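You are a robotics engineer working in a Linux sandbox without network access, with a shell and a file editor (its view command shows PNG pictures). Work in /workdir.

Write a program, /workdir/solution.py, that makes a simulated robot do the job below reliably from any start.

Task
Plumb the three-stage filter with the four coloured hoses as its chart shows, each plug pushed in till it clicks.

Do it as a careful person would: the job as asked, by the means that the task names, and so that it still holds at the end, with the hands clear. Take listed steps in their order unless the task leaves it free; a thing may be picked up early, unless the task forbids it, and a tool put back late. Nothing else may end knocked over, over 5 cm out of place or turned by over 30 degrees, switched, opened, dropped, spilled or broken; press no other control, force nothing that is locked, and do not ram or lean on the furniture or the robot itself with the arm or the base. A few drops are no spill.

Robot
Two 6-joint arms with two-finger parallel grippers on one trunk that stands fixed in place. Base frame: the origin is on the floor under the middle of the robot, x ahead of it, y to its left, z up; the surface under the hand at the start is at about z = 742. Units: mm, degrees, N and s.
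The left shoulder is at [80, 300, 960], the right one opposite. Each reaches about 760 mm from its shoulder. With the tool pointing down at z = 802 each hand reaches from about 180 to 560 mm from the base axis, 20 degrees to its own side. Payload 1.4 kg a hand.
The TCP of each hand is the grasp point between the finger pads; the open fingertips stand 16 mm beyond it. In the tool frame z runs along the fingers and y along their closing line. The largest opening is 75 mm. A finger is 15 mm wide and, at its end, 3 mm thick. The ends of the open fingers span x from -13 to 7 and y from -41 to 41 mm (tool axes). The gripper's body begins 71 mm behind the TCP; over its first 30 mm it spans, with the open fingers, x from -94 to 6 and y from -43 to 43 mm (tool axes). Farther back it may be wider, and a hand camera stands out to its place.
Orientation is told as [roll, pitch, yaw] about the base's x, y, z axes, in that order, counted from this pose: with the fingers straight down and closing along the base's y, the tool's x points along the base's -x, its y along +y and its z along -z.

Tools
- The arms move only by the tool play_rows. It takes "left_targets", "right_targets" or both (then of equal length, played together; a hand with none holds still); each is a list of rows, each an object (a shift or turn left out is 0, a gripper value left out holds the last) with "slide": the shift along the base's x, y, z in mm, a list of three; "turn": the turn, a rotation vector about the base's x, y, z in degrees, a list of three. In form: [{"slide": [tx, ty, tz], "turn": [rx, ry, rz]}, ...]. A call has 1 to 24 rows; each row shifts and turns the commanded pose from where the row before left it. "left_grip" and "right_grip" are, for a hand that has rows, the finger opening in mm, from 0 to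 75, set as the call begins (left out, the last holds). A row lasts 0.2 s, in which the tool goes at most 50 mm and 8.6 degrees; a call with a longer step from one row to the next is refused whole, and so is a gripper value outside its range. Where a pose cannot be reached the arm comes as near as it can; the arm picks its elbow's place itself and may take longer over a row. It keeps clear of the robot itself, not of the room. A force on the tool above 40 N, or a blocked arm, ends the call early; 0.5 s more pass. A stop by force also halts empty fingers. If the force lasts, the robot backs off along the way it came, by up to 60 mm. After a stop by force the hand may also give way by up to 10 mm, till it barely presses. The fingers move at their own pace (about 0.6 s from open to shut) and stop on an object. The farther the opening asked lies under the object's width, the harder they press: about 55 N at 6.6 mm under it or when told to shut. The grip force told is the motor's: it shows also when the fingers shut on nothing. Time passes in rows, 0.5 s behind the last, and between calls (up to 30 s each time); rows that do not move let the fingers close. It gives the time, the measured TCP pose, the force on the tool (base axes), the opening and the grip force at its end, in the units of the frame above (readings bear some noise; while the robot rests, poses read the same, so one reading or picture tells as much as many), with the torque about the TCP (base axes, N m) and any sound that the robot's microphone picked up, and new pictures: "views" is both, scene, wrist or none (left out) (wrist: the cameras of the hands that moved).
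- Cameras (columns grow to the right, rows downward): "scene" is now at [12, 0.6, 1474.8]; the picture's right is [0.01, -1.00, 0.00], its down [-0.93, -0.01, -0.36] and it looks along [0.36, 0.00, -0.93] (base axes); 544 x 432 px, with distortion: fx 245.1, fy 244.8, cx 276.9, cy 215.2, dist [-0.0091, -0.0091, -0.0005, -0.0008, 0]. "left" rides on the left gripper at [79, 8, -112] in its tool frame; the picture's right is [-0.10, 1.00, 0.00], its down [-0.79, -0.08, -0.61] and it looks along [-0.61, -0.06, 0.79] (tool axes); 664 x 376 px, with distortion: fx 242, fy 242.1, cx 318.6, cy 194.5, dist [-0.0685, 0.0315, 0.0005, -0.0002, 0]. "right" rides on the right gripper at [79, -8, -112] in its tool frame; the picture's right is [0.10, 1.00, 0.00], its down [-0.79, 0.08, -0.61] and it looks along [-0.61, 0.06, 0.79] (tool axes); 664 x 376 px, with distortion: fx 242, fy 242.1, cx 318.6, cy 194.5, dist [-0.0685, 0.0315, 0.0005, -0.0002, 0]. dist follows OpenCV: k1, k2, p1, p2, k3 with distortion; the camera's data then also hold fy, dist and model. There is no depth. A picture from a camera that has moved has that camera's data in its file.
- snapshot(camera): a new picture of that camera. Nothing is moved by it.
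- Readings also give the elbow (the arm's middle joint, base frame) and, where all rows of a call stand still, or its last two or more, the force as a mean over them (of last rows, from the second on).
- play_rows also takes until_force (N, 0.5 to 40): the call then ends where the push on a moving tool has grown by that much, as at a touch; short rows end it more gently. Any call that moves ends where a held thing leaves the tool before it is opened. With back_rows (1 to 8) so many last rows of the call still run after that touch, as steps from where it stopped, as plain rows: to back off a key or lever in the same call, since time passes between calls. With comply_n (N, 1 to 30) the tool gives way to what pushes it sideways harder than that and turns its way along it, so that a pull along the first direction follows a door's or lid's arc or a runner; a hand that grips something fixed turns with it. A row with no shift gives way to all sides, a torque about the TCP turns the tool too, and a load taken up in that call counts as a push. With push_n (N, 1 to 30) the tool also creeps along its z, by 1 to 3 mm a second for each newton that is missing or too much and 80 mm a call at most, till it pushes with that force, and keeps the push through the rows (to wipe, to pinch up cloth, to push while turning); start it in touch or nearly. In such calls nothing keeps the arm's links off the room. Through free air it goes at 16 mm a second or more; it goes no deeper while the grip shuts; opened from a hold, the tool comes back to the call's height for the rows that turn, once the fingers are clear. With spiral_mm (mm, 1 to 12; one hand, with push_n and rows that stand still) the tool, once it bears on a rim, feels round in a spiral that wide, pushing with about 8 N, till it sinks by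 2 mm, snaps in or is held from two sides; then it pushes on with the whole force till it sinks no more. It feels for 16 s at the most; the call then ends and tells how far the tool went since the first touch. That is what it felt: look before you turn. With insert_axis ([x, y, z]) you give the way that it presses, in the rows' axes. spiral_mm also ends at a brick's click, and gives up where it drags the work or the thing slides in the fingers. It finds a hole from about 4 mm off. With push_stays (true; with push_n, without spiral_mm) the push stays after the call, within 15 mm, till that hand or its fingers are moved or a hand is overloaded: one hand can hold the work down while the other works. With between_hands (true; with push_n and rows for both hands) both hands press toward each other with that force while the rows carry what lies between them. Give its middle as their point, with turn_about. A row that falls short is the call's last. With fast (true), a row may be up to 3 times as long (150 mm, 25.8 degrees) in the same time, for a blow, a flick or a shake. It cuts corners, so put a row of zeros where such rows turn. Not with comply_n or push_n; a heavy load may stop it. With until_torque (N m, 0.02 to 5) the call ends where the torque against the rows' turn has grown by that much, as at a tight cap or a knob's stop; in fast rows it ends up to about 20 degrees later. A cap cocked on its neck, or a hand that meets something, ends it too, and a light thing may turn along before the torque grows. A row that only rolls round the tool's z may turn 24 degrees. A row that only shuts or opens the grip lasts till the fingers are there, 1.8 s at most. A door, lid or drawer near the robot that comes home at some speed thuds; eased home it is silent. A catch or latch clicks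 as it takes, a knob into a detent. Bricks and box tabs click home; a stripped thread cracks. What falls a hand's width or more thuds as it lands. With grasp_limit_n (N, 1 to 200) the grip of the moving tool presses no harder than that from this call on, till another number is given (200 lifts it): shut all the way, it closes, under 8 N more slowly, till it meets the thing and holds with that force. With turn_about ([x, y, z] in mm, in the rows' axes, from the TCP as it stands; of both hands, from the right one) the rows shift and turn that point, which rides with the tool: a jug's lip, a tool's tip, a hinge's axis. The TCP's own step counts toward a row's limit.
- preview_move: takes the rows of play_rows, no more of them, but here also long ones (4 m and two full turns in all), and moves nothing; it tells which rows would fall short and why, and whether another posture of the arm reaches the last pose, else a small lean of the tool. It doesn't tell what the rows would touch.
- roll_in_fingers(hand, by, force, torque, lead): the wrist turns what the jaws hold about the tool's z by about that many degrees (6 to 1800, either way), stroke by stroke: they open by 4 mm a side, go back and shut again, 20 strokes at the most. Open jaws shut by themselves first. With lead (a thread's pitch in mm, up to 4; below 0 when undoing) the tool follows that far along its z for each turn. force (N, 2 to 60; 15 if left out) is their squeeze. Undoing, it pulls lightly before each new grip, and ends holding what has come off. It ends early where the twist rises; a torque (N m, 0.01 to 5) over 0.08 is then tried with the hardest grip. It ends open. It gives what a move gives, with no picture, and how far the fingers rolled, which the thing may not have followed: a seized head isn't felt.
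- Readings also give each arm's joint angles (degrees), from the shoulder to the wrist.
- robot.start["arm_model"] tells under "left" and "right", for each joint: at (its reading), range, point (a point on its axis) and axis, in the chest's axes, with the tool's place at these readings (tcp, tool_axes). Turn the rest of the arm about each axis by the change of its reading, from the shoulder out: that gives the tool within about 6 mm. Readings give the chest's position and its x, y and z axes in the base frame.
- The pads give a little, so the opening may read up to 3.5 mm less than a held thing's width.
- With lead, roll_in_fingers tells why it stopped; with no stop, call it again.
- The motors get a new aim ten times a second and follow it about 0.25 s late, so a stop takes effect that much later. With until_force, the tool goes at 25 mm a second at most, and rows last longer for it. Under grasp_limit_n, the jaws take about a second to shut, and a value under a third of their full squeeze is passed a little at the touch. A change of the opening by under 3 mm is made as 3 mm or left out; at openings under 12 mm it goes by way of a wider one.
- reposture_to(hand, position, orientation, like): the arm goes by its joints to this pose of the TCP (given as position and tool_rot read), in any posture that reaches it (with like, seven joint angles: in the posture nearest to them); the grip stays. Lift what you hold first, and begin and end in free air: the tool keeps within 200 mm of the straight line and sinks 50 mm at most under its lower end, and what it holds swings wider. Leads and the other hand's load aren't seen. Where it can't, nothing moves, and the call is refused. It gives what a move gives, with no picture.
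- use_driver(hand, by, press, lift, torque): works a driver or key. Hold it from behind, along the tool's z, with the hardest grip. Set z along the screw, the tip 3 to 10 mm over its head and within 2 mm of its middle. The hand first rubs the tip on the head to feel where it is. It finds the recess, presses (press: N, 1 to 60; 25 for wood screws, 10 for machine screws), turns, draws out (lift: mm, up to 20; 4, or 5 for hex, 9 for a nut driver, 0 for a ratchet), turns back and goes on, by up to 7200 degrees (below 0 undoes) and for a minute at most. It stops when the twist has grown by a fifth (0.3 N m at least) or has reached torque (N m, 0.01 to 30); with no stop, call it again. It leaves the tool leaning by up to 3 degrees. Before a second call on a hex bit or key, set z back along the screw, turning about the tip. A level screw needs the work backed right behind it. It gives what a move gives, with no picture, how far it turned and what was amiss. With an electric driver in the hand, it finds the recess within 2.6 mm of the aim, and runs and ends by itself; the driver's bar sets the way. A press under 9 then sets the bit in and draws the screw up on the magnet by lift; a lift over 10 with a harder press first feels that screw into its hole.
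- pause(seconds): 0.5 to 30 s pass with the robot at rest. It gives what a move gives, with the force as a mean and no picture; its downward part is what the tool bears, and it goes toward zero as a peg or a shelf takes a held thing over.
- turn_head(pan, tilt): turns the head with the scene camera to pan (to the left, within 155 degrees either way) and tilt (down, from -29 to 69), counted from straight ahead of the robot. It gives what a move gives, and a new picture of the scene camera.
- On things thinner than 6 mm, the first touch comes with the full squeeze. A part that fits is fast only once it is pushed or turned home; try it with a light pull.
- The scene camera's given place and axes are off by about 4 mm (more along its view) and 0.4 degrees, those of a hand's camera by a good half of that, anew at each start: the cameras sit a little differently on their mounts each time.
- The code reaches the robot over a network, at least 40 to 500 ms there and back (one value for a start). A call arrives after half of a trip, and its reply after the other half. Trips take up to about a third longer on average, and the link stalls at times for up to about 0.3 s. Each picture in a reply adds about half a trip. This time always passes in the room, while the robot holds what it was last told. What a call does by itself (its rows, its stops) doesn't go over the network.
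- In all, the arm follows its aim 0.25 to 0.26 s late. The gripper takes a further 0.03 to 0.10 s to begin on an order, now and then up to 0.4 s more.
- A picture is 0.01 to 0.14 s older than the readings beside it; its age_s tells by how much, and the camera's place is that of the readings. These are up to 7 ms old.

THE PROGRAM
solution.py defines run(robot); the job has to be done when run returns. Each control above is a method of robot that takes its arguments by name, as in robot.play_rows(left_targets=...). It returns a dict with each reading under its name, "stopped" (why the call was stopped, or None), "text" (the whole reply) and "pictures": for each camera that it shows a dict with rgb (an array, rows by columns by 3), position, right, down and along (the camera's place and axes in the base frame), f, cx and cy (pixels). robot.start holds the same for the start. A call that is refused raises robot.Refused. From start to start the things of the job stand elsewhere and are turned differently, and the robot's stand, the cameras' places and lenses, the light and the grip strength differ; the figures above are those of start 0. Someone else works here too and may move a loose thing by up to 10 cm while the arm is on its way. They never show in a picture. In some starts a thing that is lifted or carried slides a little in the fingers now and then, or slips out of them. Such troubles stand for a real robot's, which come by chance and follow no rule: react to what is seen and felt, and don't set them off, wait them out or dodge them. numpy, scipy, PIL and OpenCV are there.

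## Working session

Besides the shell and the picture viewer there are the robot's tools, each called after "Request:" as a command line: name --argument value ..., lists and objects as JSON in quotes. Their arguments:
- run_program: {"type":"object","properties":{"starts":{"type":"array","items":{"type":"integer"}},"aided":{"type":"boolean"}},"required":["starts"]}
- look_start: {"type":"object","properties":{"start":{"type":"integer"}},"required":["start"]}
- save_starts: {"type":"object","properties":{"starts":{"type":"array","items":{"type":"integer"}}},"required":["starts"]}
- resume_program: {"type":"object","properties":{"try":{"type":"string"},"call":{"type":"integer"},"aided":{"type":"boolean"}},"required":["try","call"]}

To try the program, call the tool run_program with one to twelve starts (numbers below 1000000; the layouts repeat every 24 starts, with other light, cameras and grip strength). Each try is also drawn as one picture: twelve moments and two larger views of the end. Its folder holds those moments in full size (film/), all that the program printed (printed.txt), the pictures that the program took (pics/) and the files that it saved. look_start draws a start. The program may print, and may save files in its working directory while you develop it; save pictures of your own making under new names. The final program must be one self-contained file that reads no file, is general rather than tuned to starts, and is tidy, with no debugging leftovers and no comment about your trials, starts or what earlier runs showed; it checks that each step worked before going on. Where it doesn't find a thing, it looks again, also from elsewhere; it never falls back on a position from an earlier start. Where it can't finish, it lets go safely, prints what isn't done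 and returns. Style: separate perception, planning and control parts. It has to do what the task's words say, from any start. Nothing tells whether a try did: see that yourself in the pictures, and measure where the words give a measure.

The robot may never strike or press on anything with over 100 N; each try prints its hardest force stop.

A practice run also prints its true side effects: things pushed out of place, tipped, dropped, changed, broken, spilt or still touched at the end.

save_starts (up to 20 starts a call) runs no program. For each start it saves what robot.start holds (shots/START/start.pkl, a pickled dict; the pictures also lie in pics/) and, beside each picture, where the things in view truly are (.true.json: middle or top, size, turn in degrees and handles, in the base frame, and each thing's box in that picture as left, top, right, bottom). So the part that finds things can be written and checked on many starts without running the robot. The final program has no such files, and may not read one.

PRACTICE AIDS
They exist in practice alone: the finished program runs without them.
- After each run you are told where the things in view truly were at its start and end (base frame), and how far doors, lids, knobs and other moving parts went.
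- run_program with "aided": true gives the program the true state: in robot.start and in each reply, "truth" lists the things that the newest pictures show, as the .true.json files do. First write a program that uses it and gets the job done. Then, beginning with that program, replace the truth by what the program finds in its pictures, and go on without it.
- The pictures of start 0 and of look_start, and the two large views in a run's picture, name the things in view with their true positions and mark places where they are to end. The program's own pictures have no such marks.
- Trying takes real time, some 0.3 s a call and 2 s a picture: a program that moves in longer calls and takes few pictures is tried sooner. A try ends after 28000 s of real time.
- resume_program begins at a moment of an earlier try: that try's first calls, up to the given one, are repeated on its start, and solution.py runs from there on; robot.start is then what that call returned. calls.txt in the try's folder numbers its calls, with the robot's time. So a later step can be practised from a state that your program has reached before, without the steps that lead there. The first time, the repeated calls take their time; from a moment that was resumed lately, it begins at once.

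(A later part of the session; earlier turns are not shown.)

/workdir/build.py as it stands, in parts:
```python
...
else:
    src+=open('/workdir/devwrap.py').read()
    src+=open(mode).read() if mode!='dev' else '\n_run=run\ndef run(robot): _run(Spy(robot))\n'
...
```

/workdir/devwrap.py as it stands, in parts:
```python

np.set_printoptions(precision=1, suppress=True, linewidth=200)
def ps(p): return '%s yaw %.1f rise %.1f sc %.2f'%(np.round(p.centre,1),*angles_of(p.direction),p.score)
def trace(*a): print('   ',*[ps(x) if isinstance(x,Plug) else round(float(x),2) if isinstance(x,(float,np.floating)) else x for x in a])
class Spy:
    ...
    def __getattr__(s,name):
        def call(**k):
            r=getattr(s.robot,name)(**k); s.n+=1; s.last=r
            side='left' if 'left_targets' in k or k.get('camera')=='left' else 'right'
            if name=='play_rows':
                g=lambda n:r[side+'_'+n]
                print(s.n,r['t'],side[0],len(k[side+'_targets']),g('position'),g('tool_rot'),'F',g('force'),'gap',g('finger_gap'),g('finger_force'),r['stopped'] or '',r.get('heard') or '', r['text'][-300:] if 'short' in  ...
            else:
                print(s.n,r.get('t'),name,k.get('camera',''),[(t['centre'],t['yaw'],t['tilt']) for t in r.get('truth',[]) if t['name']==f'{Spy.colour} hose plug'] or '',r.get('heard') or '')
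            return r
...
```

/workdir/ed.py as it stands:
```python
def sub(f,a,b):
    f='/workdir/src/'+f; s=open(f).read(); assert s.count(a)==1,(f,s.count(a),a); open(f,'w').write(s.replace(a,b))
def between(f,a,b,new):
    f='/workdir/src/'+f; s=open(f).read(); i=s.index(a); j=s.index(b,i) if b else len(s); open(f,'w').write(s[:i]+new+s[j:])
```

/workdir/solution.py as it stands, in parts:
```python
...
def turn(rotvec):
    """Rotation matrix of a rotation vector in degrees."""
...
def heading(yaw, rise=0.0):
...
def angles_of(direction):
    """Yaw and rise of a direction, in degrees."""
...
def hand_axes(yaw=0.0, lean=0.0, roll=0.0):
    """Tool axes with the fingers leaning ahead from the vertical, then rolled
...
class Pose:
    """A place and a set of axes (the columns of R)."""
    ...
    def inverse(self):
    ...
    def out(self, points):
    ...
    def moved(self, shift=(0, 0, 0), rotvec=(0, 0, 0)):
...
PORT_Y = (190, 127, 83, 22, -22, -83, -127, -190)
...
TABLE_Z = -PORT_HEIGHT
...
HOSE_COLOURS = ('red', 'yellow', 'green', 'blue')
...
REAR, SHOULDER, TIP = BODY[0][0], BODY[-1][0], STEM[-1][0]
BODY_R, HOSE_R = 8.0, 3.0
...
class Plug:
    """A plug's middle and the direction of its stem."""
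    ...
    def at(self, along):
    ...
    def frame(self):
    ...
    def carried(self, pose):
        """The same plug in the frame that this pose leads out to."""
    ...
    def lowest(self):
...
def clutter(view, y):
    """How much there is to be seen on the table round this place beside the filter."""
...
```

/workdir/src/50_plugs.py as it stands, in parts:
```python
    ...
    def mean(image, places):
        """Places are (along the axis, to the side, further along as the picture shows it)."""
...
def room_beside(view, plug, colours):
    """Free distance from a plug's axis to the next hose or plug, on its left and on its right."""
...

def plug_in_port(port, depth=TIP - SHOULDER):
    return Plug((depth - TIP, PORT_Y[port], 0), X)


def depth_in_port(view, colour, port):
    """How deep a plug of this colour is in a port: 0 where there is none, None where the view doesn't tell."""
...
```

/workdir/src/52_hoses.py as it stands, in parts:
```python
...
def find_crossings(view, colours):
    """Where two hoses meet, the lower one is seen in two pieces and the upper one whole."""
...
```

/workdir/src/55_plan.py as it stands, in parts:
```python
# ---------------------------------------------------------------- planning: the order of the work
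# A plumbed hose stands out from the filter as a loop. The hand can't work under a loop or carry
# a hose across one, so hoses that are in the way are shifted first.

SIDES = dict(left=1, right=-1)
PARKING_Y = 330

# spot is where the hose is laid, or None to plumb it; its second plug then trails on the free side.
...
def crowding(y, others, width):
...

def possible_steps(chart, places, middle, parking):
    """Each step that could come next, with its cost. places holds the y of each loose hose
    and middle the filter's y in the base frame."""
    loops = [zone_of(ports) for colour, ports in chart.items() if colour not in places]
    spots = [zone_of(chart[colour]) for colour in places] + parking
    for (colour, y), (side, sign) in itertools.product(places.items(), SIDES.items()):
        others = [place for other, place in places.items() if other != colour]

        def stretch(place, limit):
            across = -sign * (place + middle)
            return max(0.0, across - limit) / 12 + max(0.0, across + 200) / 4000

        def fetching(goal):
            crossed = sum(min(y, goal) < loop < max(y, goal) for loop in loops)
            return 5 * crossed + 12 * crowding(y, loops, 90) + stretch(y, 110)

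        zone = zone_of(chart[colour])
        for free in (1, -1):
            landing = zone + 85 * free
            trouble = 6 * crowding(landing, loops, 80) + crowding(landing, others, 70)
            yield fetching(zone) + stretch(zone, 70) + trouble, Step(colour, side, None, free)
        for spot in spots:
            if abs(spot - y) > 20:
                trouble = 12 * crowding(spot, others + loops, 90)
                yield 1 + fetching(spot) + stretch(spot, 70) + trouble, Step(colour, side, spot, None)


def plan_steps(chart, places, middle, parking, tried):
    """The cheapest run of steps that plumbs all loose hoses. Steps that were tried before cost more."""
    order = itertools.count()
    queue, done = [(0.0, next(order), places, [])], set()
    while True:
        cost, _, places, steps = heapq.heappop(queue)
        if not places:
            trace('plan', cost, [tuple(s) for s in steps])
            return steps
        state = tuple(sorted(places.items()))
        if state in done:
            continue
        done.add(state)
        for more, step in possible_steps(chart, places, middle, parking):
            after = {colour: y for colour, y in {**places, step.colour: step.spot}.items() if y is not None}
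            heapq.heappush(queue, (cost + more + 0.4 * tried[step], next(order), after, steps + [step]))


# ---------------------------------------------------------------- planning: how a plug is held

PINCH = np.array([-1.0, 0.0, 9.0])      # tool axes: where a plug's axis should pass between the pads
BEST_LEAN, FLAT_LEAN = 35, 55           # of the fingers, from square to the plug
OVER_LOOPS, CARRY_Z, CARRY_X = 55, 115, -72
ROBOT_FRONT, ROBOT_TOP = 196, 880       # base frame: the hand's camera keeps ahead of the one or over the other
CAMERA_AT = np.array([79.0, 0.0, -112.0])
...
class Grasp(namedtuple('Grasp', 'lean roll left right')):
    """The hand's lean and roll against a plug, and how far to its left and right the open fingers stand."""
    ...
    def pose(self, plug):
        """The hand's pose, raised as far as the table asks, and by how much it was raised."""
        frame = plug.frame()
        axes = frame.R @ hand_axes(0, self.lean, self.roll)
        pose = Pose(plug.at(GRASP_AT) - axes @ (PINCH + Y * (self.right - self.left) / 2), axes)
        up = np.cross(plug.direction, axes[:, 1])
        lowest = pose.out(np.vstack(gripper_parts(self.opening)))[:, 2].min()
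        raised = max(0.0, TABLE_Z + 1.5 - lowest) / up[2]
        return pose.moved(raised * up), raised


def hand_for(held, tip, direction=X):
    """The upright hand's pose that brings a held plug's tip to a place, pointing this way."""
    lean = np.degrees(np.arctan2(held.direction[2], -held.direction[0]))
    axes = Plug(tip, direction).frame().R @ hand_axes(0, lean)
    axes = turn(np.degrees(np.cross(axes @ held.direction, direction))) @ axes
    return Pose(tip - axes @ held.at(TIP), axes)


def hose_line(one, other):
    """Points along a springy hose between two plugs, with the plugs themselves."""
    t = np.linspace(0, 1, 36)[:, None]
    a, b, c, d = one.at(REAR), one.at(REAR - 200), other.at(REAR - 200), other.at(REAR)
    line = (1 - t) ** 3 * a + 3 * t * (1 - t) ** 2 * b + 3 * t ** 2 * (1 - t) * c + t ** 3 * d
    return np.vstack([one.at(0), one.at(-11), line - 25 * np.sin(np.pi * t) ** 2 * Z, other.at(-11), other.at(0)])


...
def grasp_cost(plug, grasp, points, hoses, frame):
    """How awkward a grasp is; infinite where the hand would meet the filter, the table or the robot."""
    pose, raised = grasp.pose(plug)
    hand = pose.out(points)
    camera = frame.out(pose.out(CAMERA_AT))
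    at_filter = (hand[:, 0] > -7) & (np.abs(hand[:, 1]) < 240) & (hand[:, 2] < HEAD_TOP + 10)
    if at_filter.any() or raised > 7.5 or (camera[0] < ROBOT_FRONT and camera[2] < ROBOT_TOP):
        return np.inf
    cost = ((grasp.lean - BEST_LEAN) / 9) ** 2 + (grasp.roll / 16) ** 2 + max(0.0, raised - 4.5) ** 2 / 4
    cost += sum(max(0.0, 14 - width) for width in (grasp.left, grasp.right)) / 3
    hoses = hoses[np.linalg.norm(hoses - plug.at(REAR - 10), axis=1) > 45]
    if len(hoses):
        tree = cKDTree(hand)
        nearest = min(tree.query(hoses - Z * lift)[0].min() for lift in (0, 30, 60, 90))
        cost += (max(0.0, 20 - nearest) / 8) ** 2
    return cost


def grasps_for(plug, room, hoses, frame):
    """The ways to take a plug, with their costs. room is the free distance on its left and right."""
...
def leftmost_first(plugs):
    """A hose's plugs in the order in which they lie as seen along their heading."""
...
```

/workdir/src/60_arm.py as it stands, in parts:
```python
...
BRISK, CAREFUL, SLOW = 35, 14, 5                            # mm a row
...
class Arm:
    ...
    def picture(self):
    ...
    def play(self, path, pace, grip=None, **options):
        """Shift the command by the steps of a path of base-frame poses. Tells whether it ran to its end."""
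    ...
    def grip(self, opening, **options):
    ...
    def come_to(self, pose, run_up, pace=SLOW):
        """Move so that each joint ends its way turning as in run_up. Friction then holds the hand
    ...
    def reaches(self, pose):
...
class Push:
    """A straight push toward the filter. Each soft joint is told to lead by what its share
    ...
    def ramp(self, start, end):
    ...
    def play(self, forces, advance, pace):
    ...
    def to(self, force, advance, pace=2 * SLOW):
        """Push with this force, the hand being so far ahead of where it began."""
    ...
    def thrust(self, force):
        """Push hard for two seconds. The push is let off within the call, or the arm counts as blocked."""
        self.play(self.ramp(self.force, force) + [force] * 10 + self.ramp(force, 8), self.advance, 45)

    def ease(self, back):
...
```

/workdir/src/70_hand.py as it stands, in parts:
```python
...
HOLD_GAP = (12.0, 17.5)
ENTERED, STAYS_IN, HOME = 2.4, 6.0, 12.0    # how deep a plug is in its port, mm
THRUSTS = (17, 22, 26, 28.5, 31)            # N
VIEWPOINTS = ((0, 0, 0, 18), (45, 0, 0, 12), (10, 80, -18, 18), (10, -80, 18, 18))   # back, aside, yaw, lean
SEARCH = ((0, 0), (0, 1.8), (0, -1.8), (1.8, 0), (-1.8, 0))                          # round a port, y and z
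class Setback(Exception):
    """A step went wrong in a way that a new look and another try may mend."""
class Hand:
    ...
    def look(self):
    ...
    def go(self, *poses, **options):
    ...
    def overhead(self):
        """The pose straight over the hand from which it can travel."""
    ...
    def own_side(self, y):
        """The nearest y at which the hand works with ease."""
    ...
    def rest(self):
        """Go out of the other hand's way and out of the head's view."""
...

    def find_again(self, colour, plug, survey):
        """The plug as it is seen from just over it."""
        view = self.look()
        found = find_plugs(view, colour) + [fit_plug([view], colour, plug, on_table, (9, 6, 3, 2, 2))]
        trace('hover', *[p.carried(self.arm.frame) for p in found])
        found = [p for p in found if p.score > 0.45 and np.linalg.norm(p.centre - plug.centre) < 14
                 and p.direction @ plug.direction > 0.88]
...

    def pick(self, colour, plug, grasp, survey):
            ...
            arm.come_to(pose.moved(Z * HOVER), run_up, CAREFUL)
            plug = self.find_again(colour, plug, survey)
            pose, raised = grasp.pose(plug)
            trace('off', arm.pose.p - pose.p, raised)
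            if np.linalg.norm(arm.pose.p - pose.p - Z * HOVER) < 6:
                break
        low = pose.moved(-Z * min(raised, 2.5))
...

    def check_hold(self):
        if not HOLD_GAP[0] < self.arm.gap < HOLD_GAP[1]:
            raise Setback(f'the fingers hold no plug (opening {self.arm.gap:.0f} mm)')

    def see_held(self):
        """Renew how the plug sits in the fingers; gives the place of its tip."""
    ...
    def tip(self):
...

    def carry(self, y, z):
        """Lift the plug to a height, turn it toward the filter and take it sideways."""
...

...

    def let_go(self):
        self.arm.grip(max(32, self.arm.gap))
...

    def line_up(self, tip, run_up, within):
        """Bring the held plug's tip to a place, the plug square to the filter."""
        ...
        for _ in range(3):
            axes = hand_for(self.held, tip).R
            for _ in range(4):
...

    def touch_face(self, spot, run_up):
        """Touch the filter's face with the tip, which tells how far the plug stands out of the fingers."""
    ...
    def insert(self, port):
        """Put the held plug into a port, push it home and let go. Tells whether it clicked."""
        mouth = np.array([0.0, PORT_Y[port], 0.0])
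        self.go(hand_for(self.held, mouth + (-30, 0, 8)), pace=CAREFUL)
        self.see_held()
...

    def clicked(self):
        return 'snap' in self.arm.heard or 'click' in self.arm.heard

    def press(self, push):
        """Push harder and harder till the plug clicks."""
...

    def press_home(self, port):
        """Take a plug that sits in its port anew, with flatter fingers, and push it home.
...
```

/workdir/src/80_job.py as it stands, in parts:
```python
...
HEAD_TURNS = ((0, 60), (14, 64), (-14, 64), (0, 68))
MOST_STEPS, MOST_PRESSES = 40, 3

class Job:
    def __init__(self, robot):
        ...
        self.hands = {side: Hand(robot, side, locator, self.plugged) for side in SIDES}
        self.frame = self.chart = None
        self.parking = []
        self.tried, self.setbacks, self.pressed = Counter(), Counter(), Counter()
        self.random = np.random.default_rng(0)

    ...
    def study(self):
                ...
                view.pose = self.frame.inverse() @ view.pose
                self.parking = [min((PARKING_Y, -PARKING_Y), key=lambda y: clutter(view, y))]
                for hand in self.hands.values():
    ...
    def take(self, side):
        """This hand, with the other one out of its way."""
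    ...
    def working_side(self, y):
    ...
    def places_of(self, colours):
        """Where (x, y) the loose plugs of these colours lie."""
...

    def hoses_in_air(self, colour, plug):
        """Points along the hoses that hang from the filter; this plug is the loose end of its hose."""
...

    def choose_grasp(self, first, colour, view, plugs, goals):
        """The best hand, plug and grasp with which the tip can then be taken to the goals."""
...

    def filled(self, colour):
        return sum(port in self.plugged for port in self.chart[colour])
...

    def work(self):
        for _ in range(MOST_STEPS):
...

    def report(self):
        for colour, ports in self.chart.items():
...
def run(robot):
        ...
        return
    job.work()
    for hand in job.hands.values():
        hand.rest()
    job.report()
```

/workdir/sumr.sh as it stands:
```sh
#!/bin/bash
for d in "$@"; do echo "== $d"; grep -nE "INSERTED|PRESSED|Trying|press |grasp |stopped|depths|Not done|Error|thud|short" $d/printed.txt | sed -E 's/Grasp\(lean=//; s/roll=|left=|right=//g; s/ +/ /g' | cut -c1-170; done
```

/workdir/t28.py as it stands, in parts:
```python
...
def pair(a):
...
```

View /workdir/v/a.png

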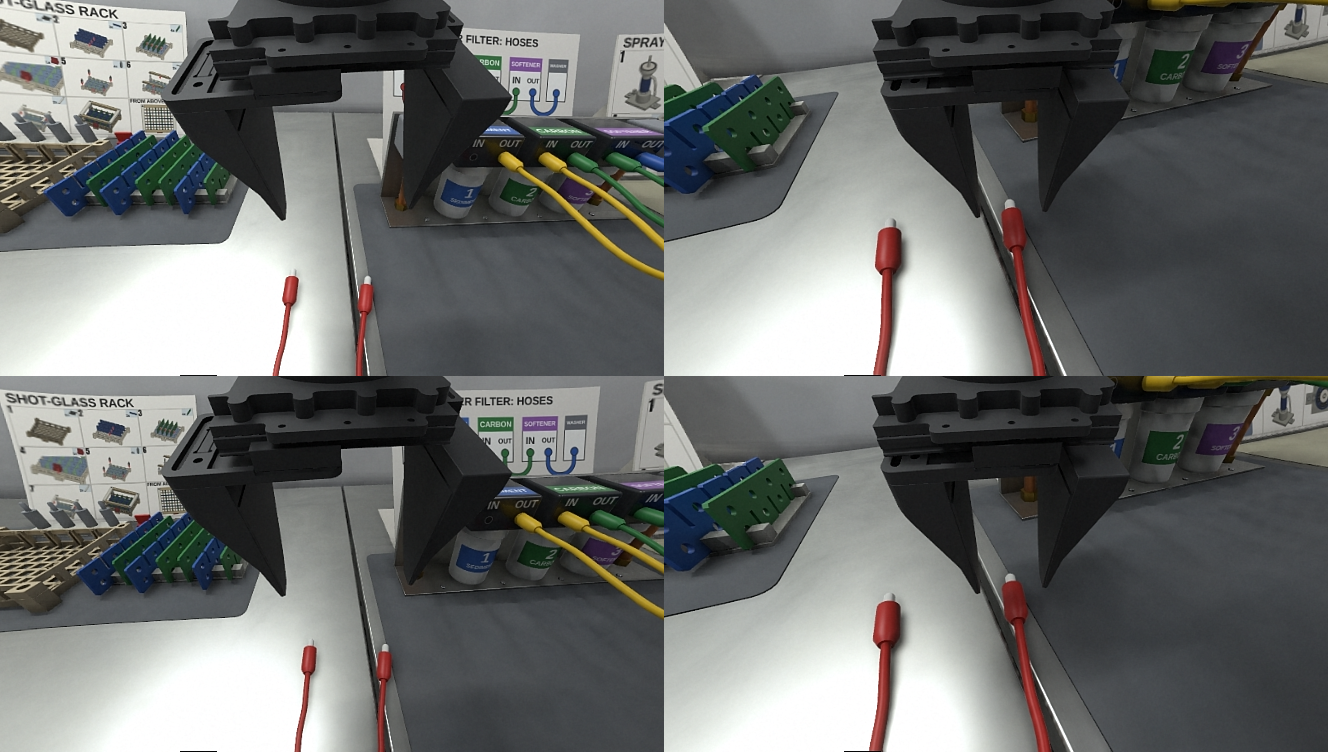

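```bash
cd /workdir; sed -n '782,784p' runs/014_start0/printed.txt | cut -c1-10; grep -h -A0 "fall short\|fell short" runs/014_start0/printed.txt | head -3; for s in 0 1 8 9; do awk '/held/{h=$0} /snapshot/{t=$0} /press 17/{split(h,a,"tip \\["); split(t,b,"\\[\\(\\["); printf "%s(%s) ", substr(a[2],1,5), substr(b[2],1,3)} /press [0-9]/{printf "%s:%.0f%s ", $2,$3,($4?"*":"")} /INSERTED|Trying|PRESSED/{print $1,$2,$3}' runs/014_start$s/printed.txt | grep -v "^Trying"; done; sed -n '/^2[0-9][0-9] /,$p' runs/014_start1/printed.txt | grep -B14 -m1 "PRESSED 4 False" | cut -c1-150
```

```text
left joint
chest posi
chest axes
   8.(411) 17:18 22:22* INSERTED 6 True
   4.(416) 17:14 22:15 26:16 28.5:22* INSERTED 7 True
  8.1(356) 17:18 22:22* INSERTED 5 True
  8.1(410) 17:17 22:21* INSERTED 4 True
 2.9 (406) 17:8 22:9 26:0 28.5:-11 31:-14 Trying again: the
 8.2 (410) 17:15 22:15 26:13 28.5:17* INSERTED 3 True
 8.  (416) 17:15 22:19* INSERTED 2 True
  7.6(328) 17:16 22:17* INSERTED 1 True
  2.8(403) 17:10 22:9 26:1 28.5:5 31:4   6.9(403) 17:13 22:13 26:2 28.5:18 31:17 Trying again: the
  7.5(410) 17:18 22:19 26:20* INSERTED 0 True
   7.(460) 17:15 22:16 26:17* INSERTED 6 True
   4.(466) 17:15 22:17 26:21* INSERTED 7 True
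  7.5(387) 17:17 22:21* INSERTED 5 True
  3.7(456) 17:9 22:10 26:11 28.5:11 31:10 INSERTED 4 False
  6.5(457) 17:3 22:5 26:5 28.5:5 31:6 PRESSED 4 False
  6.5(460) 17:3 22:4 26:9* PRESSED 4 True
 7.9 (391) 17:15 22:20* INSERTED 3 True
 8.1 (460) 17:18 22:22* INSERTED 2 True
  8.3(395) 17:14 22:14 26:18* INSERTED 1 True
  8.3(460) 17:15 22:20* INSERTED 0 True
   7.(401) 17:17 22:21* INSERTED 6 True
   8.(461) 17:15 22:18* INSERTED 7 True
  8.3(389) 17:16 22:20* INSERTED 5 True
  8. (460) 17:15 22:15 26:19* INSERTED 4 True
 8.1 (404) 17:13 22:18* INSERTED 3 True
 8.1 (460) 17:15 22:15 26:19* INSERTED 2 True
  8.3(405) 17:15 22:19* INSERTED 1 True
  8.2(461) 17:13 22:17* INSERTED 0 True
   8.(461) 17:17 22:21* INSERTED 6 True
   7.(466) 17:14 22:15 26:18* INSERTED 7 True
  8.5(392) 17:17 22:22* INSERTED 5 True
  8.2(460) 17:17 22:21* INSERTED 4 True
 8.4 (461) 17:15 22:20* INSERTED 3 True
219 384.5 r 1 [436.9, -106.4, 878.9] [5.1, -56.2, -3.5] F [-0.8, 1.0, 1.7] gap 14.7 55.8   
220 388.7 r 17 [439.8, -107.3, 879.8] [5.5, -56.6, -4.4] F [-7.6, 0.2, 1.1] gap 14.7 55.9   
    press 17 2.66 
221 393.0 r 18 [441.7, -107.4, 880.0] [4.9, -56.6, -4.0] F [-6.9, 0.0, 4.6] gap 14.7 56.2   
    press 22 5.12 
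222 397.8 r 20 [441.9, -107.6, 880.1] [4.8, -56.6, -4.0] F [-9.3, -0.3, 3.6] gap 14.7 55.8   
    press 26 4.87 
223 402.6 r 20 [441.8, -107.6, 880.4] [4.7, -56.6, -3.8] F [-5.7, 1.0, -0.4] gap 14.7 56.1   
    press 28.5 5.22 
224 407.7 r 22 [442.2, -107.9, 880.0] [4.7, -56.5, -3.7] F [-11.2, -0.1, 3.3] gap 14.7 56.2   
    press 31 5.6 
225 409.3 r 4 [440.3, -106.3, 879.2] [4.9, -56.1, -3.4] F [-2.6, -1.4, -0.4] gap 14.7 55.8   
226 410.7 r 1 [440.3, -106.3, 879.3] [4.9, -56.2, -3.4] F [0.6, 0.6, -1.2] gap 31.7 0.1   
227 412.0 r 3 [433.1, -110.0, 914.1] [4.1, -55.5, -2.9] F [0.8, 0.7, -2.1] gap 31.7 0.1   
    PRESSED 4 False
```

```bash
cd /workdir; python - <<'E'
from ed import *
# ---- planning
sub('55_plan.py','PARKING_Y = 330\n','FAR_PARKING, NEAR_PARKING = 365, 245\n')
sub('55_plan.py','''# A plumbed hose stands out from the filter as a loop. The hand can't work under a loop or carry
# a hose across one, so hoses that are in the way are shifted first.
''','''# A plumbed hose stands out from the filter as a loop. The hand can't work under a loop or carry
# a hose across one, nor lift a hose that another one covers, so what is in the way is shifted first.
''')
sub('55_plan.py','''def possible_steps(chart, places, middle, parking):
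    """Each step that could come next, with its cost. places holds the y of each loose hose
    and middle the filter's y in the base frame."""''','''def possible_steps(chart, places, covers, middle, parking):
    """Each step that could come next, with its cost. places holds the y of each loose hose,
    covers the pairs of an upper and a lower hose, and middle the filter's y in the base frame."""''')
sub('55_plan.py','''            return 5 * crossed + 12 * crowding(y, loops, 90) + stretch(y, 110)''','''            covered = any(lower == colour for _, lower in covers)
            return 5 * crossed + 20 * covered + 12 * crowding(y, loops, 90) + stretch(y, 110)''')
between('55_plan.py','def plan_steps','# ---------------------------------------------------------------- planning: how a plug','''def plan_steps(chart, places, covers, middle, parking, tried):
    """The cheapest run of steps that plumbs all loose hoses. Steps that were tried before cost more."""
    order = itertools.count()
    queue, done = [(0.0, next(order), places, frozenset(covers), [])], set()
    while True:
        cost, _, places, covers, steps = heapq.heappop(queue)
        if not places:
            trace('plan', cost, [tuple(s) for s in steps])
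            return steps
        state = frozenset(places.items()), covers
        if state in done:
            continue
        done.add(state)
        for more, step in possible_steps(chart, places, covers, middle, parking):
            after = {colour: y for colour, y in {**places, step.colour: step.spot}.items() if y is not None}
            still = frozenset(pair for pair in covers if step.colour not in pair)
            heapq.heappush(queue, (cost + more + 0.4 * tried[step], next(order), after, still, steps + [step]))


def hook_among(crossings):
    """The crossings of two hoses that each lie over the other somewhere; none if there are no such two."""
    for upper, lower, _ in crossings:
        shared = [crossing for crossing in crossings if {crossing.upper, crossing.lower} == {upper, lower}]
        if any(crossing.upper == lower for crossing in shared):
            return shared
    return []


def unhooking_way(plug, pivot, others):
    """The places, low over the table, by which a plug swings round a pivot till it is between two others."""
    start, end = (plug.centre - pivot)[:2], (np.mean([other.centre for other in others], axis=0) - pivot)[:2]
    first, last = (np.degrees(np.arctan2(arm[1], arm[0])) for arm in (start, end))
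    last = first + (last - first + 180) % 360 - 180
    reach = min(np.linalg.norm(end) + 45, (-60 - pivot[0]) / max(heading(last)[0], 0.1))
    yaw = angles_of(plug.direction)[0]
    way = []
    for part in (0.35, 0.7, 1.0):
        radius = np.linalg.norm(start) + part * (reach - np.linalg.norm(start))
        centre = pivot + radius * heading(first + part * (last - first))
        way.append(Plug((*centre[:2], TABLE_Z + 45), heading(yaw + part * ((last - yaw + 180) % 360 - 180))))
    return way


''')
sub('55_plan.py','''        raised = max(0.0, TABLE_Z + 1.5 - lowest) / up[2]''','''        raised = max(0.0, min(TABLE_Z, plug.lowest()) + 1.5 - lowest) / up[2]''')
between('55_plan.py','def hand_for','def hose_line','''def pointing_in(x, y, z):
    """A plug that points toward the filter, with its tip at this place."""
    return Plug((x - TIP, y, z), X)


def hand_for(held, plug):
    """The upright hand's pose that brings a held plug to where this plug is."""
    lean = np.degrees(np.arctan2(held.direction[2], -held.direction[0]))
    axes = plug.frame().R @ hand_axes(0, lean)
    axes = turn(np.degrees(np.cross(axes @ held.direction, plug.direction))) @ axes
    return Pose(plug.centre - axes @ held.centre, axes)


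def meets_robot(pose, frame):
    camera = frame.out(pose.out(CAMERA_AT))
    return camera[0] < ROBOT_FRONT and camera[2] < ROBOT_TOP


''')
sub('55_plan.py','''    camera = frame.out(pose.out(CAMERA_AT))
    at_filter''','''    at_filter''')
sub('55_plan.py','(camera[0] < ROBOT_FRONT and camera[2] < ROBOT_TOP):\n        return np.inf','meets_robot(pose, frame):\n        return np.inf')
sub('55_plan.py','''BEST_LEAN, FLAT_LEAN = 35, 55           # of the fingers, from square to the plug''','''LEAST_LEAN, BEST_LEAN, FLAT_LEAN = 28, 35, 55   # of the fingers for pushing a plug in, from square to it''')
sub('55_plan.py','''PINCH = np.array([-1.0, 0.0, 9.0])      #''','''PINCH = np.array([-1.0, 0.0, 9.0])              #''')
sub('55_plan.py','''ROBOT_FRONT, ROBOT_TOP = 196, 880       #''','''ROBOT_FRONT, ROBOT_TOP = 196, 880               #''')
sub('50_plugs.py','''def plug_in_port(port, depth=TIP - SHOULDER):''','''def plug_in_port(port, depth=TIP - SHOULDER):''')
# ---- arm
sub('60_arm.py','''        """Push hard for two seconds. The push is let off within the call, or the arm counts as blocked."""
        self.play(self.ramp(self.force, force) + [force] * 10 + self.ramp(force, 8), self.advance, 45)''','''        """Push (or pull) hard for two seconds. It is let off within the call, or the arm counts as blocked."""
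        forces = self.ramp(self.force, force) + [force] * 10 + self.ramp(force, 8 * np.sign(force))
        self.play(forces, self.advance, 45)''')
# ---- hand
sub('70_hand.py','THRUSTS = (17, 22, 26, 28.5, 31)            # N','THRUSTS = (17, 22, 26, 28.5, 31, 34)        # N')
sub('70_hand.py','''    def find_again(self''','''    def look_down(self, y):
        """A view straight down on where the hoses' bends lie."""
        x = max(-185, 235 - self.arm.frame.p[0])
        self.go(self.overhead(), Pose((x, self.own_side(y), OVER_LOOPS), hand_axes(0, -5)), grip=75)
        return self.arm.picture()

    def find_again(self''')
sub('70_hand.py','''            plug = self.find_again(colour, plug, survey)
            pose, raised = grasp.pose(plug)
''','''            plug = self.find_again(colour, plug, survey)
            while grasp.lean > 5 and meets_robot(grasp.pose(plug)[0], arm.frame):
                grasp = grasp._replace(lean=grasp.lean - 2)
            pose, raised = grasp.pose(plug)
''')
between('70_hand.py','    def carry(self','    def let_go','''    def bring(self, *places, pace=CAREFUL):
        """Take the held plug by way of these places."""
        self.go(*[hand_for(self.held, place) for place in places], pace=pace)
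        self.check_hold()

    def carry(self, y, z):
        """Lift the plug to a height, turn it toward the filter and take it sideways."""
        start = self.own_side(self.tip()[1])
        self.bring(pointing_in(CARRY_X, start, z), pointing_in(CARRY_X, y, z), pace=1.5 * CAREFUL)

    def lower(self, place):
        """Lay the plug on the table under a place."""
        self.bring(place)
        self.look()
        self.bring(Plug((*place.centre[:2], TABLE_Z + BODY_R + 4), place.direction))
        self.let_go()

    def set_down(self, y):
        """Lay the plug down pointing at the filter, far enough from the robot to be taken again."""
        self.bring(pointing_in(CARRY_X, y, TABLE_Z + 90))
        self.lower(pointing_in(float(np.clip(392 - self.arm.frame.p[0], CARRY_X, -40)), y, TABLE_Z + 60))

''')
sub('70_hand.py','axes = hand_for(self.held, tip).R','axes = hand_for(self.held, pointing_in(*tip)).R')
between('70_hand.py','        self.go(hand_for(self.held, mouth + (-30','    def clicked','''        self.bring(pointing_in(*mouth + (-30, 0, 8)))
        self.see_held()
        run_up = self.arm.run_up(hand_for(self.held, pointing_in(*mouth)), X, 12)
        self.touch_face(mouth + 11 * Z, run_up)
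        for aside, up in SEARCH:
            self.line_up(mouth + (-4, aside, up), run_up, 0.9)
            self.arm.heard = ''
            push = Push(self.arm)
            push.to(2, 7, 2)
            push.to(10, 10)
            depth = self.see_held()[0]
            if ENTERED < depth < STAYS_IN:
                push.thrust(THRUSTS[0] - 2)
                depth = self.see_held()[0]
            if depth > STAYS_IN or self.clicked():
                self.press(push)
                if self.clicked() or self.see_held()[0] > STAYS_IN:
                    push.ease(3)
                    self.let_go()
                    return self.clicked()
            push.ease(12)
        raise Setback('the plug did not go into its port')

''')
between('70_hand.py','    def press_home',None,'''    def take_in_port(self, port, lean):
        """Grip a plug that sits in its port. Tells whether there was one."""
        arm = self.arm
        pose, _ = Grasp(lean, 0, 15, 15).pose(plug_in_port(port, 11))
        self.go(self.overhead(), pose.moved((-8, 0, OVER_LOOPS)), grip=30)
        run_up = arm.run_up(pose, -Z, 20)
        arm.come_to(pose.moved(Z * 35), run_up, CAREFUL)
        self.look()
        arm.come_to(pose, run_up)
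        arm.grip(0)
        arm.heard = ''
        if not self.holds():
            self.let_go()
        return self.holds()

    def press_home(self, port):
        """Take a plug that sits in its port anew, with flatter fingers, and push it home. Tells whether it clicked."""
        if not self.take_in_port(port, FLAT_LEAN):
            raise Setback('the plug is not in its port')
        push = Push(self.arm)
        self.press(push)
        push.ease(3)
        self.let_go()
        return self.clicked()

    def pull_out(self, colour, port):
        if not self.take_in_port(port, BEST_LEAN):
            raise Setback('the plug is not in its port')
        self.colour, self.held = colour, plug_in_port(port).carried(self.arm.pose.inverse())
        pull = Push(self.arm)
        for force in THRUSTS[:4]:
            pull.thrust(-force)
            if self.see_held()[0] < 0:
                return pull.ease(10)
        pull.ease(-3)
        self.let_go()
        raise Setback('the plug does not come out of its port')

    def recover(self, aside):
        """After a setback: lay what is held down, so far to the side, and open the fingers."""
        try:
            if self.held is not None and self.holds() and self.arm.pose.p[2] > TABLE_Z + 35:
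                _, y, z = self.tip()
                self.bring(pointing_in(CARRY_X, y, z))
                self.set_down(y + aside)
        except Setback as setback:
            print(f'Letting go: {setback}.')
        if self.held is not None or self.arm.gap < 20:
            self.let_go()
''')
sub('70_hand.py','''    def check_hold(self):
        if not HOLD_GAP[0] < self.arm.gap < HOLD_GAP[1]:
''','''    def holds(self):
        return HOLD_GAP[0] < self.arm.gap < HOLD_GAP[1]

    def check_hold(self):
        if not self.holds():
''')
# ---- job
sub('80_job.py','''                self.parking = [min((PARKING_Y, -PARKING_Y), key=lambda y: clutter(view, y))]''','''                clear = min((1, -1), key=lambda sign: clutter(view, sign * FAR_PARKING))
                self.parking = [clear * FAR_PARKING, -clear * NEAR_PARKING]''')
sub('80_job.py','MOST_STEPS, MOST_PRESSES = 40, 3','MOST_STEPS, MOST_PRESSES, MOST_UNHOOKINGS, MOST_SETBACKS = 45, 3, 4, 4')
sub('80_job.py','''        self.random = np''','''        self.unhookings, self.tidied = 0, set()
        self.random = np''')
sub('80_job.py','''    def hoses_in_air(self''','''    def crossings_of(self, places):
        """Where the loose hoses lie across each other, as seen from close by at two places."""
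        if len(places) < 2:
            return []
        ys = sorted(place[1] for place in places.values())
        close = [y for pair in zip(ys, ys[1:]) if pair[1] - pair[0] < 280 for y in pair]
        if not close:
            return []
        middle = (close[0] + close[-1]) / 2
        hand = self.take(self.working_side(middle))
        found = []
        for y in (middle + 85 * hand.sign, middle - 85 * hand.sign):
            found += find_crossings(hand.look_down(y), list(places))
        trace('crossings', [(c.upper, c.lower, np.round(c.place[:2]).tolist()) for c in found])
        return found

    def hoses_in_air(self''')
between('80_job.py','    def choose_grasp','    def filled','''    def choose_grasp(self, first, colour, view, plugs, goals, least_lean):
        """The best hand, plug and grasp with which the plug can then be taken to the goals."""
        options = []
        for plug in plugs:
            room = room_beside(view, plug, HOSE_COLOURS)
            trace('room', room)
            for cost, grasp in grasps_for(plug, room, self.hoses_in_air(colour, plug), self.frame):
                cost += self.random.random() * min(self.setbacks[colour], 4)
                if grasp.lean >= least_lean:
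                    options += [(cost + 1.5 * (side != first), side, plug, grasp) for side in SIDES]
        for cost, side, plug, grasp in sorted(options, key=lambda option: option[0]):
            pose, _ = grasp.pose(plug)
            held = plug.carried(pose.inverse())
            poses = [pose, pose.moved(Z * (OVER_LOOPS - pose.p[2]))] + [hand_for(held, goal) for goal in goals]
            if all(self.hands[side].arm.reaches(p) and not meets_robot(p, self.frame) for p in poses):
                trace('grasp', cost, side, plug, grasp)
                return side, plug, grasp
        return None

    def fetch(self, side, colour, view, plugs, goals, least_lean=0):
        """Pick one of these plugs up. Gives the hand and the plug, or None where no grasp will do."""
        choice = self.choose_grasp(side, colour, view, plugs, goals, least_lean)
        if choice is None:
            return None
        chosen, plug, grasp = choice
        hand = self.take(chosen)
        if chosen != side:
            hand.survey(colour, plug.centre, 1)
        hand.pick(colour, plug, grasp, view)
        return hand, plug

    def survey(self, side, colour, place, count):
        view, plugs = self.take(side).survey(colour, place, count)
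        if not plugs:
            raise Setback(f'no {colour} plug is seen')
        return view, leftmost_first(plugs)

    def unhook(self, crossings, places):
        """Of two hooked hoses, one is on top at the crossing next to the plugs. Its plug is lifted
        over the other hose's leg, after which that other hose lies wholly on top."""
        self.unhookings += 1
        middle = (places[crossings[0].upper] + places[crossings[0].lower]) / 2
        upper, lower, place = min(crossings, key=lambda crossing: np.linalg.norm(crossing.place[:2] - middle))
        Spy.colour = upper
        pivot = np.mean([crossing.place for crossing in crossings if crossing.upper == lower], axis=0)
        side = self.working_side(middle[1])
        _, others = self.survey(side, lower, places[lower], 2)
        view, plugs = self.survey(side, upper, places[upper], 2)
        if len(plugs) < 2 or len(others) < 2:
            raise Setback('not all plugs of the hooked hoses are seen')
        plug = min(plugs, key=lambda p: np.linalg.norm(p.at(-np.linalg.norm(place - p.centre)) - place))
        way = unhooking_way(plug, pivot, others)
        trace('unhook', upper, pivot, *way)
        fetched = self.fetch(side, upper, view, [plug], way + [Plug(way[-1].centre - 33 * Z, way[-1].direction)])
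        if fetched is None:
            raise Setback(f'the hooked {upper} hose lies where it cannot be grasped')
        hand, _ = fetched
        hand.bring(*way[:-1], pace=CAREFUL / 2)
        hand.lower(way[-1])

    def shift(self, side, colour, view, plugs, spot):
        """Lay a hose down at a spot, its plugs toward the filter."""
        fetched = self.fetch(side, colour, view, plugs, [pointing_in(CARRY_X, spot, CARRY_Z)])
        if fetched is None:
            raise Setback(f'the {colour} hose lies where it cannot be grasped')
        hand, plug = fetched
        y = spot + (0 if len(plugs) == 1 else 38 if plug is plugs[0] else -38)
        hand.carry(y, CARRY_Z)
        hand.set_down(y)

    def begin_hose(self, step, place):
        """Shift a hose, or put its first plug in so that the second trails on the free side.
        A hose that lies badly for that is first laid down anew."""
        side, colour, spot, free = step
        view, plugs = self.survey(side, colour, place, 2)
        if spot is not None:
            return self.shift(side, colour, view, plugs, spot)
        port = min(self.chart[colour], key=lambda p: free * PORT_Y[p])
        over = PORT_Y[port] + 30 * free
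        goals = [pointing_in(CARRY_X, over, CARRY_Z), plug_in_port(port)]
        fetched = None
        if len(plugs) == 2 or colour in self.tidied:
            least_lean = 0 if colour in self.tidied else LEAST_LEAN
            fetched = self.fetch(side, colour, view, [plugs[-1 if free > 0 else 0]], goals, least_lean)
        if fetched is None:
            self.tidied.add(colour)
            return self.shift(side, colour, view, plugs, float(place[1]))
        self.tidied.discard(colour)
        hand, _ = fetched
        hand.carry(over, CARRY_Z)
        hand.bring(pointing_in(CARRY_X, over, 8))
        self.plugged[port] = hand.insert(port)
        trace('INSERTED', port, self.plugged[port])

    def ports_of(self, colour):
        """Of a hose that is half plumbed: the empty port, the filled one, and the side where its loose end lies."""
        empty, filled = sorted(self.chart[colour], key=lambda port: port in self.plugged)
        return empty, filled, np.sign(PORT_Y[empty] - PORT_Y[filled])

    def finish_hose(self, colour):
        """Put in the second plug of a hose."""
        port, first, free = self.ports_of(colour)
        place = (-110, PORT_Y[first] + 100 * free)
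        if self.setbacks[colour]:
            place = self.places_of([colour])[colour]
        side = next((side for side, hand in self.hands.items() if not hand.resting), self.working_side(place[1]))
        view, plugs = self.survey(side, colour, place, 1)
        fetched = self.fetch(side, colour, view, plugs, [plug_in_port(port)])
        if fetched is None:
            raise Setback(f'the second {colour} plug lies where it cannot be grasped')
        hand, _ = fetched
        hand.carry(PORT_Y[port] + 15 * free, 8)
        self.plugged[port] = hand.insert(port)
        trace('INSERTED', port, self.plugged[port])

    def undo_hose(self, colour):
        """Take the first plug out again and lay the hose down, to begin it afresh."""
        _, port, _ = self.ports_of(colour)
        self.setbacks[colour] = 0
        hand = self.take(self.working_side(PORT_Y[port]))
        hand.pull_out(colour, port)
        del self.plugged[port]
        hand.bring(pointing_in(CARRY_X, PORT_Y[port], 8))
        hand.set_down(PORT_Y[port])

    def press_again(self, port):
        self.pressed[port] += 1
        self.plugged[port] = self.take(self.working_side(PORT_Y[port])).press_home(port)
        trace('PRESSED', port, self.plugged[port])
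        if not self.plugged[port]:
            self.inspect([port])

    def inspect(self, ports):
        """Measure how deep a plug sits in each of these ports, and set right what is noted of them."""
        depths = {port: [] for port in ports}
        middle = float(np.mean([PORT_Y[port] for port in ports]))
        for y in (middle,) if len(ports) <= 2 else (105, -105):
            hand = self.take(self.working_side(y))
            hand.go(hand.overhead(), Pose((-70, hand.own_side(y), OVER_LOOPS + 15), hand_axes(0, 25)), grip=75)
            view = hand.look()
            for port in ports:
                depth = depth_in_port(view, self.colour_of(port), port) if abs(PORT_Y[port] - y) < 200 else None
                depths[port] += [] if depth is None else [depth]
        trace('depths', {port: np.round(d, 1).tolist() for port, d in depths.items()})
        for port, seen in depths.items():
            if not seen:
                continue
            if max(seen) == 0:
                self.plugged.pop(port, None)
            elif max(seen) < HOME:
                self.plugged[port] = False
            else:
                self.plugged[port] = self.plugged.get(port, False) or self.pressed[port] > 0

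    def colour_of(self, port):
        return next(colour for colour, ports in self.chart.items() if port in ports)

''')
between('80_job.py','    def work(self)','    def report','''    def next_step(self):
        """Do the next thing that the job needs. Tells whether there was any."""
        unclicked = self.unclicked()
        begun = [colour for colour in self.chart if self.filled(colour) == 1]
        loose = [colour for colour in self.chart if self.filled(colour) == 0]
        self.colour = None
        if unclicked:
            self.colour = self.colour_of(unclicked[0])
            self.press_again(unclicked[0])
        elif begun:
            self.colour = begun[0]
            Spy.colour = self.colour
            (self.finish_hose if self.setbacks[self.colour] < MOST_SETBACKS else self.undo_hose)(self.colour)
        elif loose:
            places = self.places_of(loose)
            crossings = self.crossings_of(places)
            if hook_among(crossings) and self.unhookings < MOST_UNHOOKINGS:
                self.unhook(hook_among(crossings), places)
            else:
                step = plan_steps(self.chart, {colour: float(place[1]) for colour, place in places.items()},
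                                  [crossing[:2] for crossing in crossings], self.frame.p[1], self.parking,
                                  self.tried)[0]
                self.colour = step.colour
                Spy.colour = self.colour
                self.tried[step] += 1
                self.begin_hose(step, places[step.colour])
        else:
            self.inspect(range(len(PORT_Y)))
            return len(self.plugged) < len(PORT_Y) or bool(self.unclicked())
        return True

    def recover(self):
        """Empty the hands after a setback, and see how the hose that was worked on now stands."""
        colour = self.colour
        aside = 60 * self.ports_of(colour)[2] if colour and self.filled(colour) == 1 else 0
        for hand in self.hands.values():
            hand.recover(aside)
        if colour:
            self.inspect(self.chart[colour])

    def work(self):
        upset = False
        for _ in range(MOST_STEPS):
            try:
                if upset:
                    upset = False
                    self.recover()
                if not self.next_step():
                    break
                self.setbacks[self.colour] = 0
            except Setback as setback:
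                print(f'Trying again: {setback}.')
                self.setbacks[self.colour] += 1
                upset = True
        for hand in self.hands.values():
            hand.recover(0)
            hand.rest()

''')
sub('80_job.py','''        self.frame = self.chart = None
''','''        self.frame = self.chart = None
        self.colour = None              # of the hose that is being worked on
''')
sub('80_job.py','''    job.work()
    for hand in job.hands.values():
        hand.rest()
''','''    job.work()
''')
s=open('devwrap.py').read()
s=s.replace("np.set_printoptions(","""import builtins
LOG=open('log.txt','w')
def log(*a): builtins.print(*a,file=LOG,flush=True)
def print(*a): log(*a); builtins.print(*a)
np.set_printoptions(""",1).replace("def trace(*a): print(","def trace(*a): log(").replace("                print(s.n","                log(s.n")
s=s.replace("r['text'][-300:] if 'short' in r['text'] else ''","' '.join('SHORT '+l[:150] for l in r['text'].split('\\n') if 'short' in l)")
open('devwrap.py','w').write(s)
E
sed -i 's#\$d/printed.txt#$d/log.txt#' sumr.sh
grep -n "hand_for(" src/*.py | cut -c1-150; python build.py dev; python -m pyflakes solution.py 2>&1 | head
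```

```text
src/55_plan.py:125:def hand_for(held, plug):
src/70_hand.py:146:        self.go(*[hand_for(self.held, place) for place in places], pace=pace)
src/70_hand.py:175:            axes = hand_for(self.held, pointing_in(*tip)).R
src/70_hand.py:201:        run_up = self.arm.run_up(hand_for(self.held, pointing_in(*mouth)), X, 12)
src/80_job.py:117:            poses = [pose, pose.moved(Z * (OVER_LOOPS - pose.p[2]))] + [hand_for(held, goal) for goal in goals]
1838 lines
python3.13: No module named pyflakes
```

```bash
cd /workdir && ls && wc -l src/*.py solution.py && cat build.py && cat sumr.sh
```

```text
ba0.py
ba1.pkl
ba1.py
ba2.py
build.py
dev.py
devwrap.py
e0.py
e1.py
e2.py
e3.py
e4.py
e5.py
e6.py
ed.py
exp_base.py
grips.py
held.py
heldS.pkl
keep
kin.py
lib.py
marks.pkl
model4.py
mos.py
pics
runs
shots
solution.py
src
start0
sumr.sh
t1.py
t10.py
t11.py
t12.py
t13.py
t14.py
t15.py
t16.py
t17.py
t18.py
t19.py
t2.py
t20.py
t21.py
t22.py
t23.py
t24.py
t25.py
t26.py
t27.py
t28.py
t3.py
t4.py
t5.py
t6.py
t7.py
t8.py
t9.py
v
    12 src/00_head.py
    62 src/10_geometry.py
   130 src/20_model.py
   101 src/30_view.py
    81 src/35_scene.py
   144 src/40_locate.py
   263 src/50_plugs.py
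    32 src/52_hoses.py
   184 src/55_plan.py
   177 src/60_arm.py
   280 src/70_hand.py
   339 src/80_job.py
  1838 solution.py
  3643 total
import sys,glob,re
src=''.join(open(f).read() for f in sorted(glob.glob('/workdir/src/*.py')))
mode=sys.argv[1]
if mode=='final':
    src=''.join(l for l in src.splitlines(True) if not l.strip().startswith(('trace(','Spy.')))
    src=src.rstrip()+'\n'
else:
    src+=open('/workdir/devwrap.py').read()
    src+=open(mode).read() if mode!='dev' else '\n_run=run\ndef run(robot): _run(Spy(robot))\n'
open('/workdir/solution.py','w').write(src); compile(src,'solution.py','exec'); print(len(src.splitlines()),'lines')
#!/bin/bash
for d in "$@"; do echo "== $d"; grep -nE "INSERTED|PRESSED|Trying|press |grasp |stopped|depths|Not done|Error|thud|short" $d/log.txt | sed -E 's/Grasp\(lean=//; s/roll=|left=|right=//g; s/ +/ /g' | cut -c1-170; done
```

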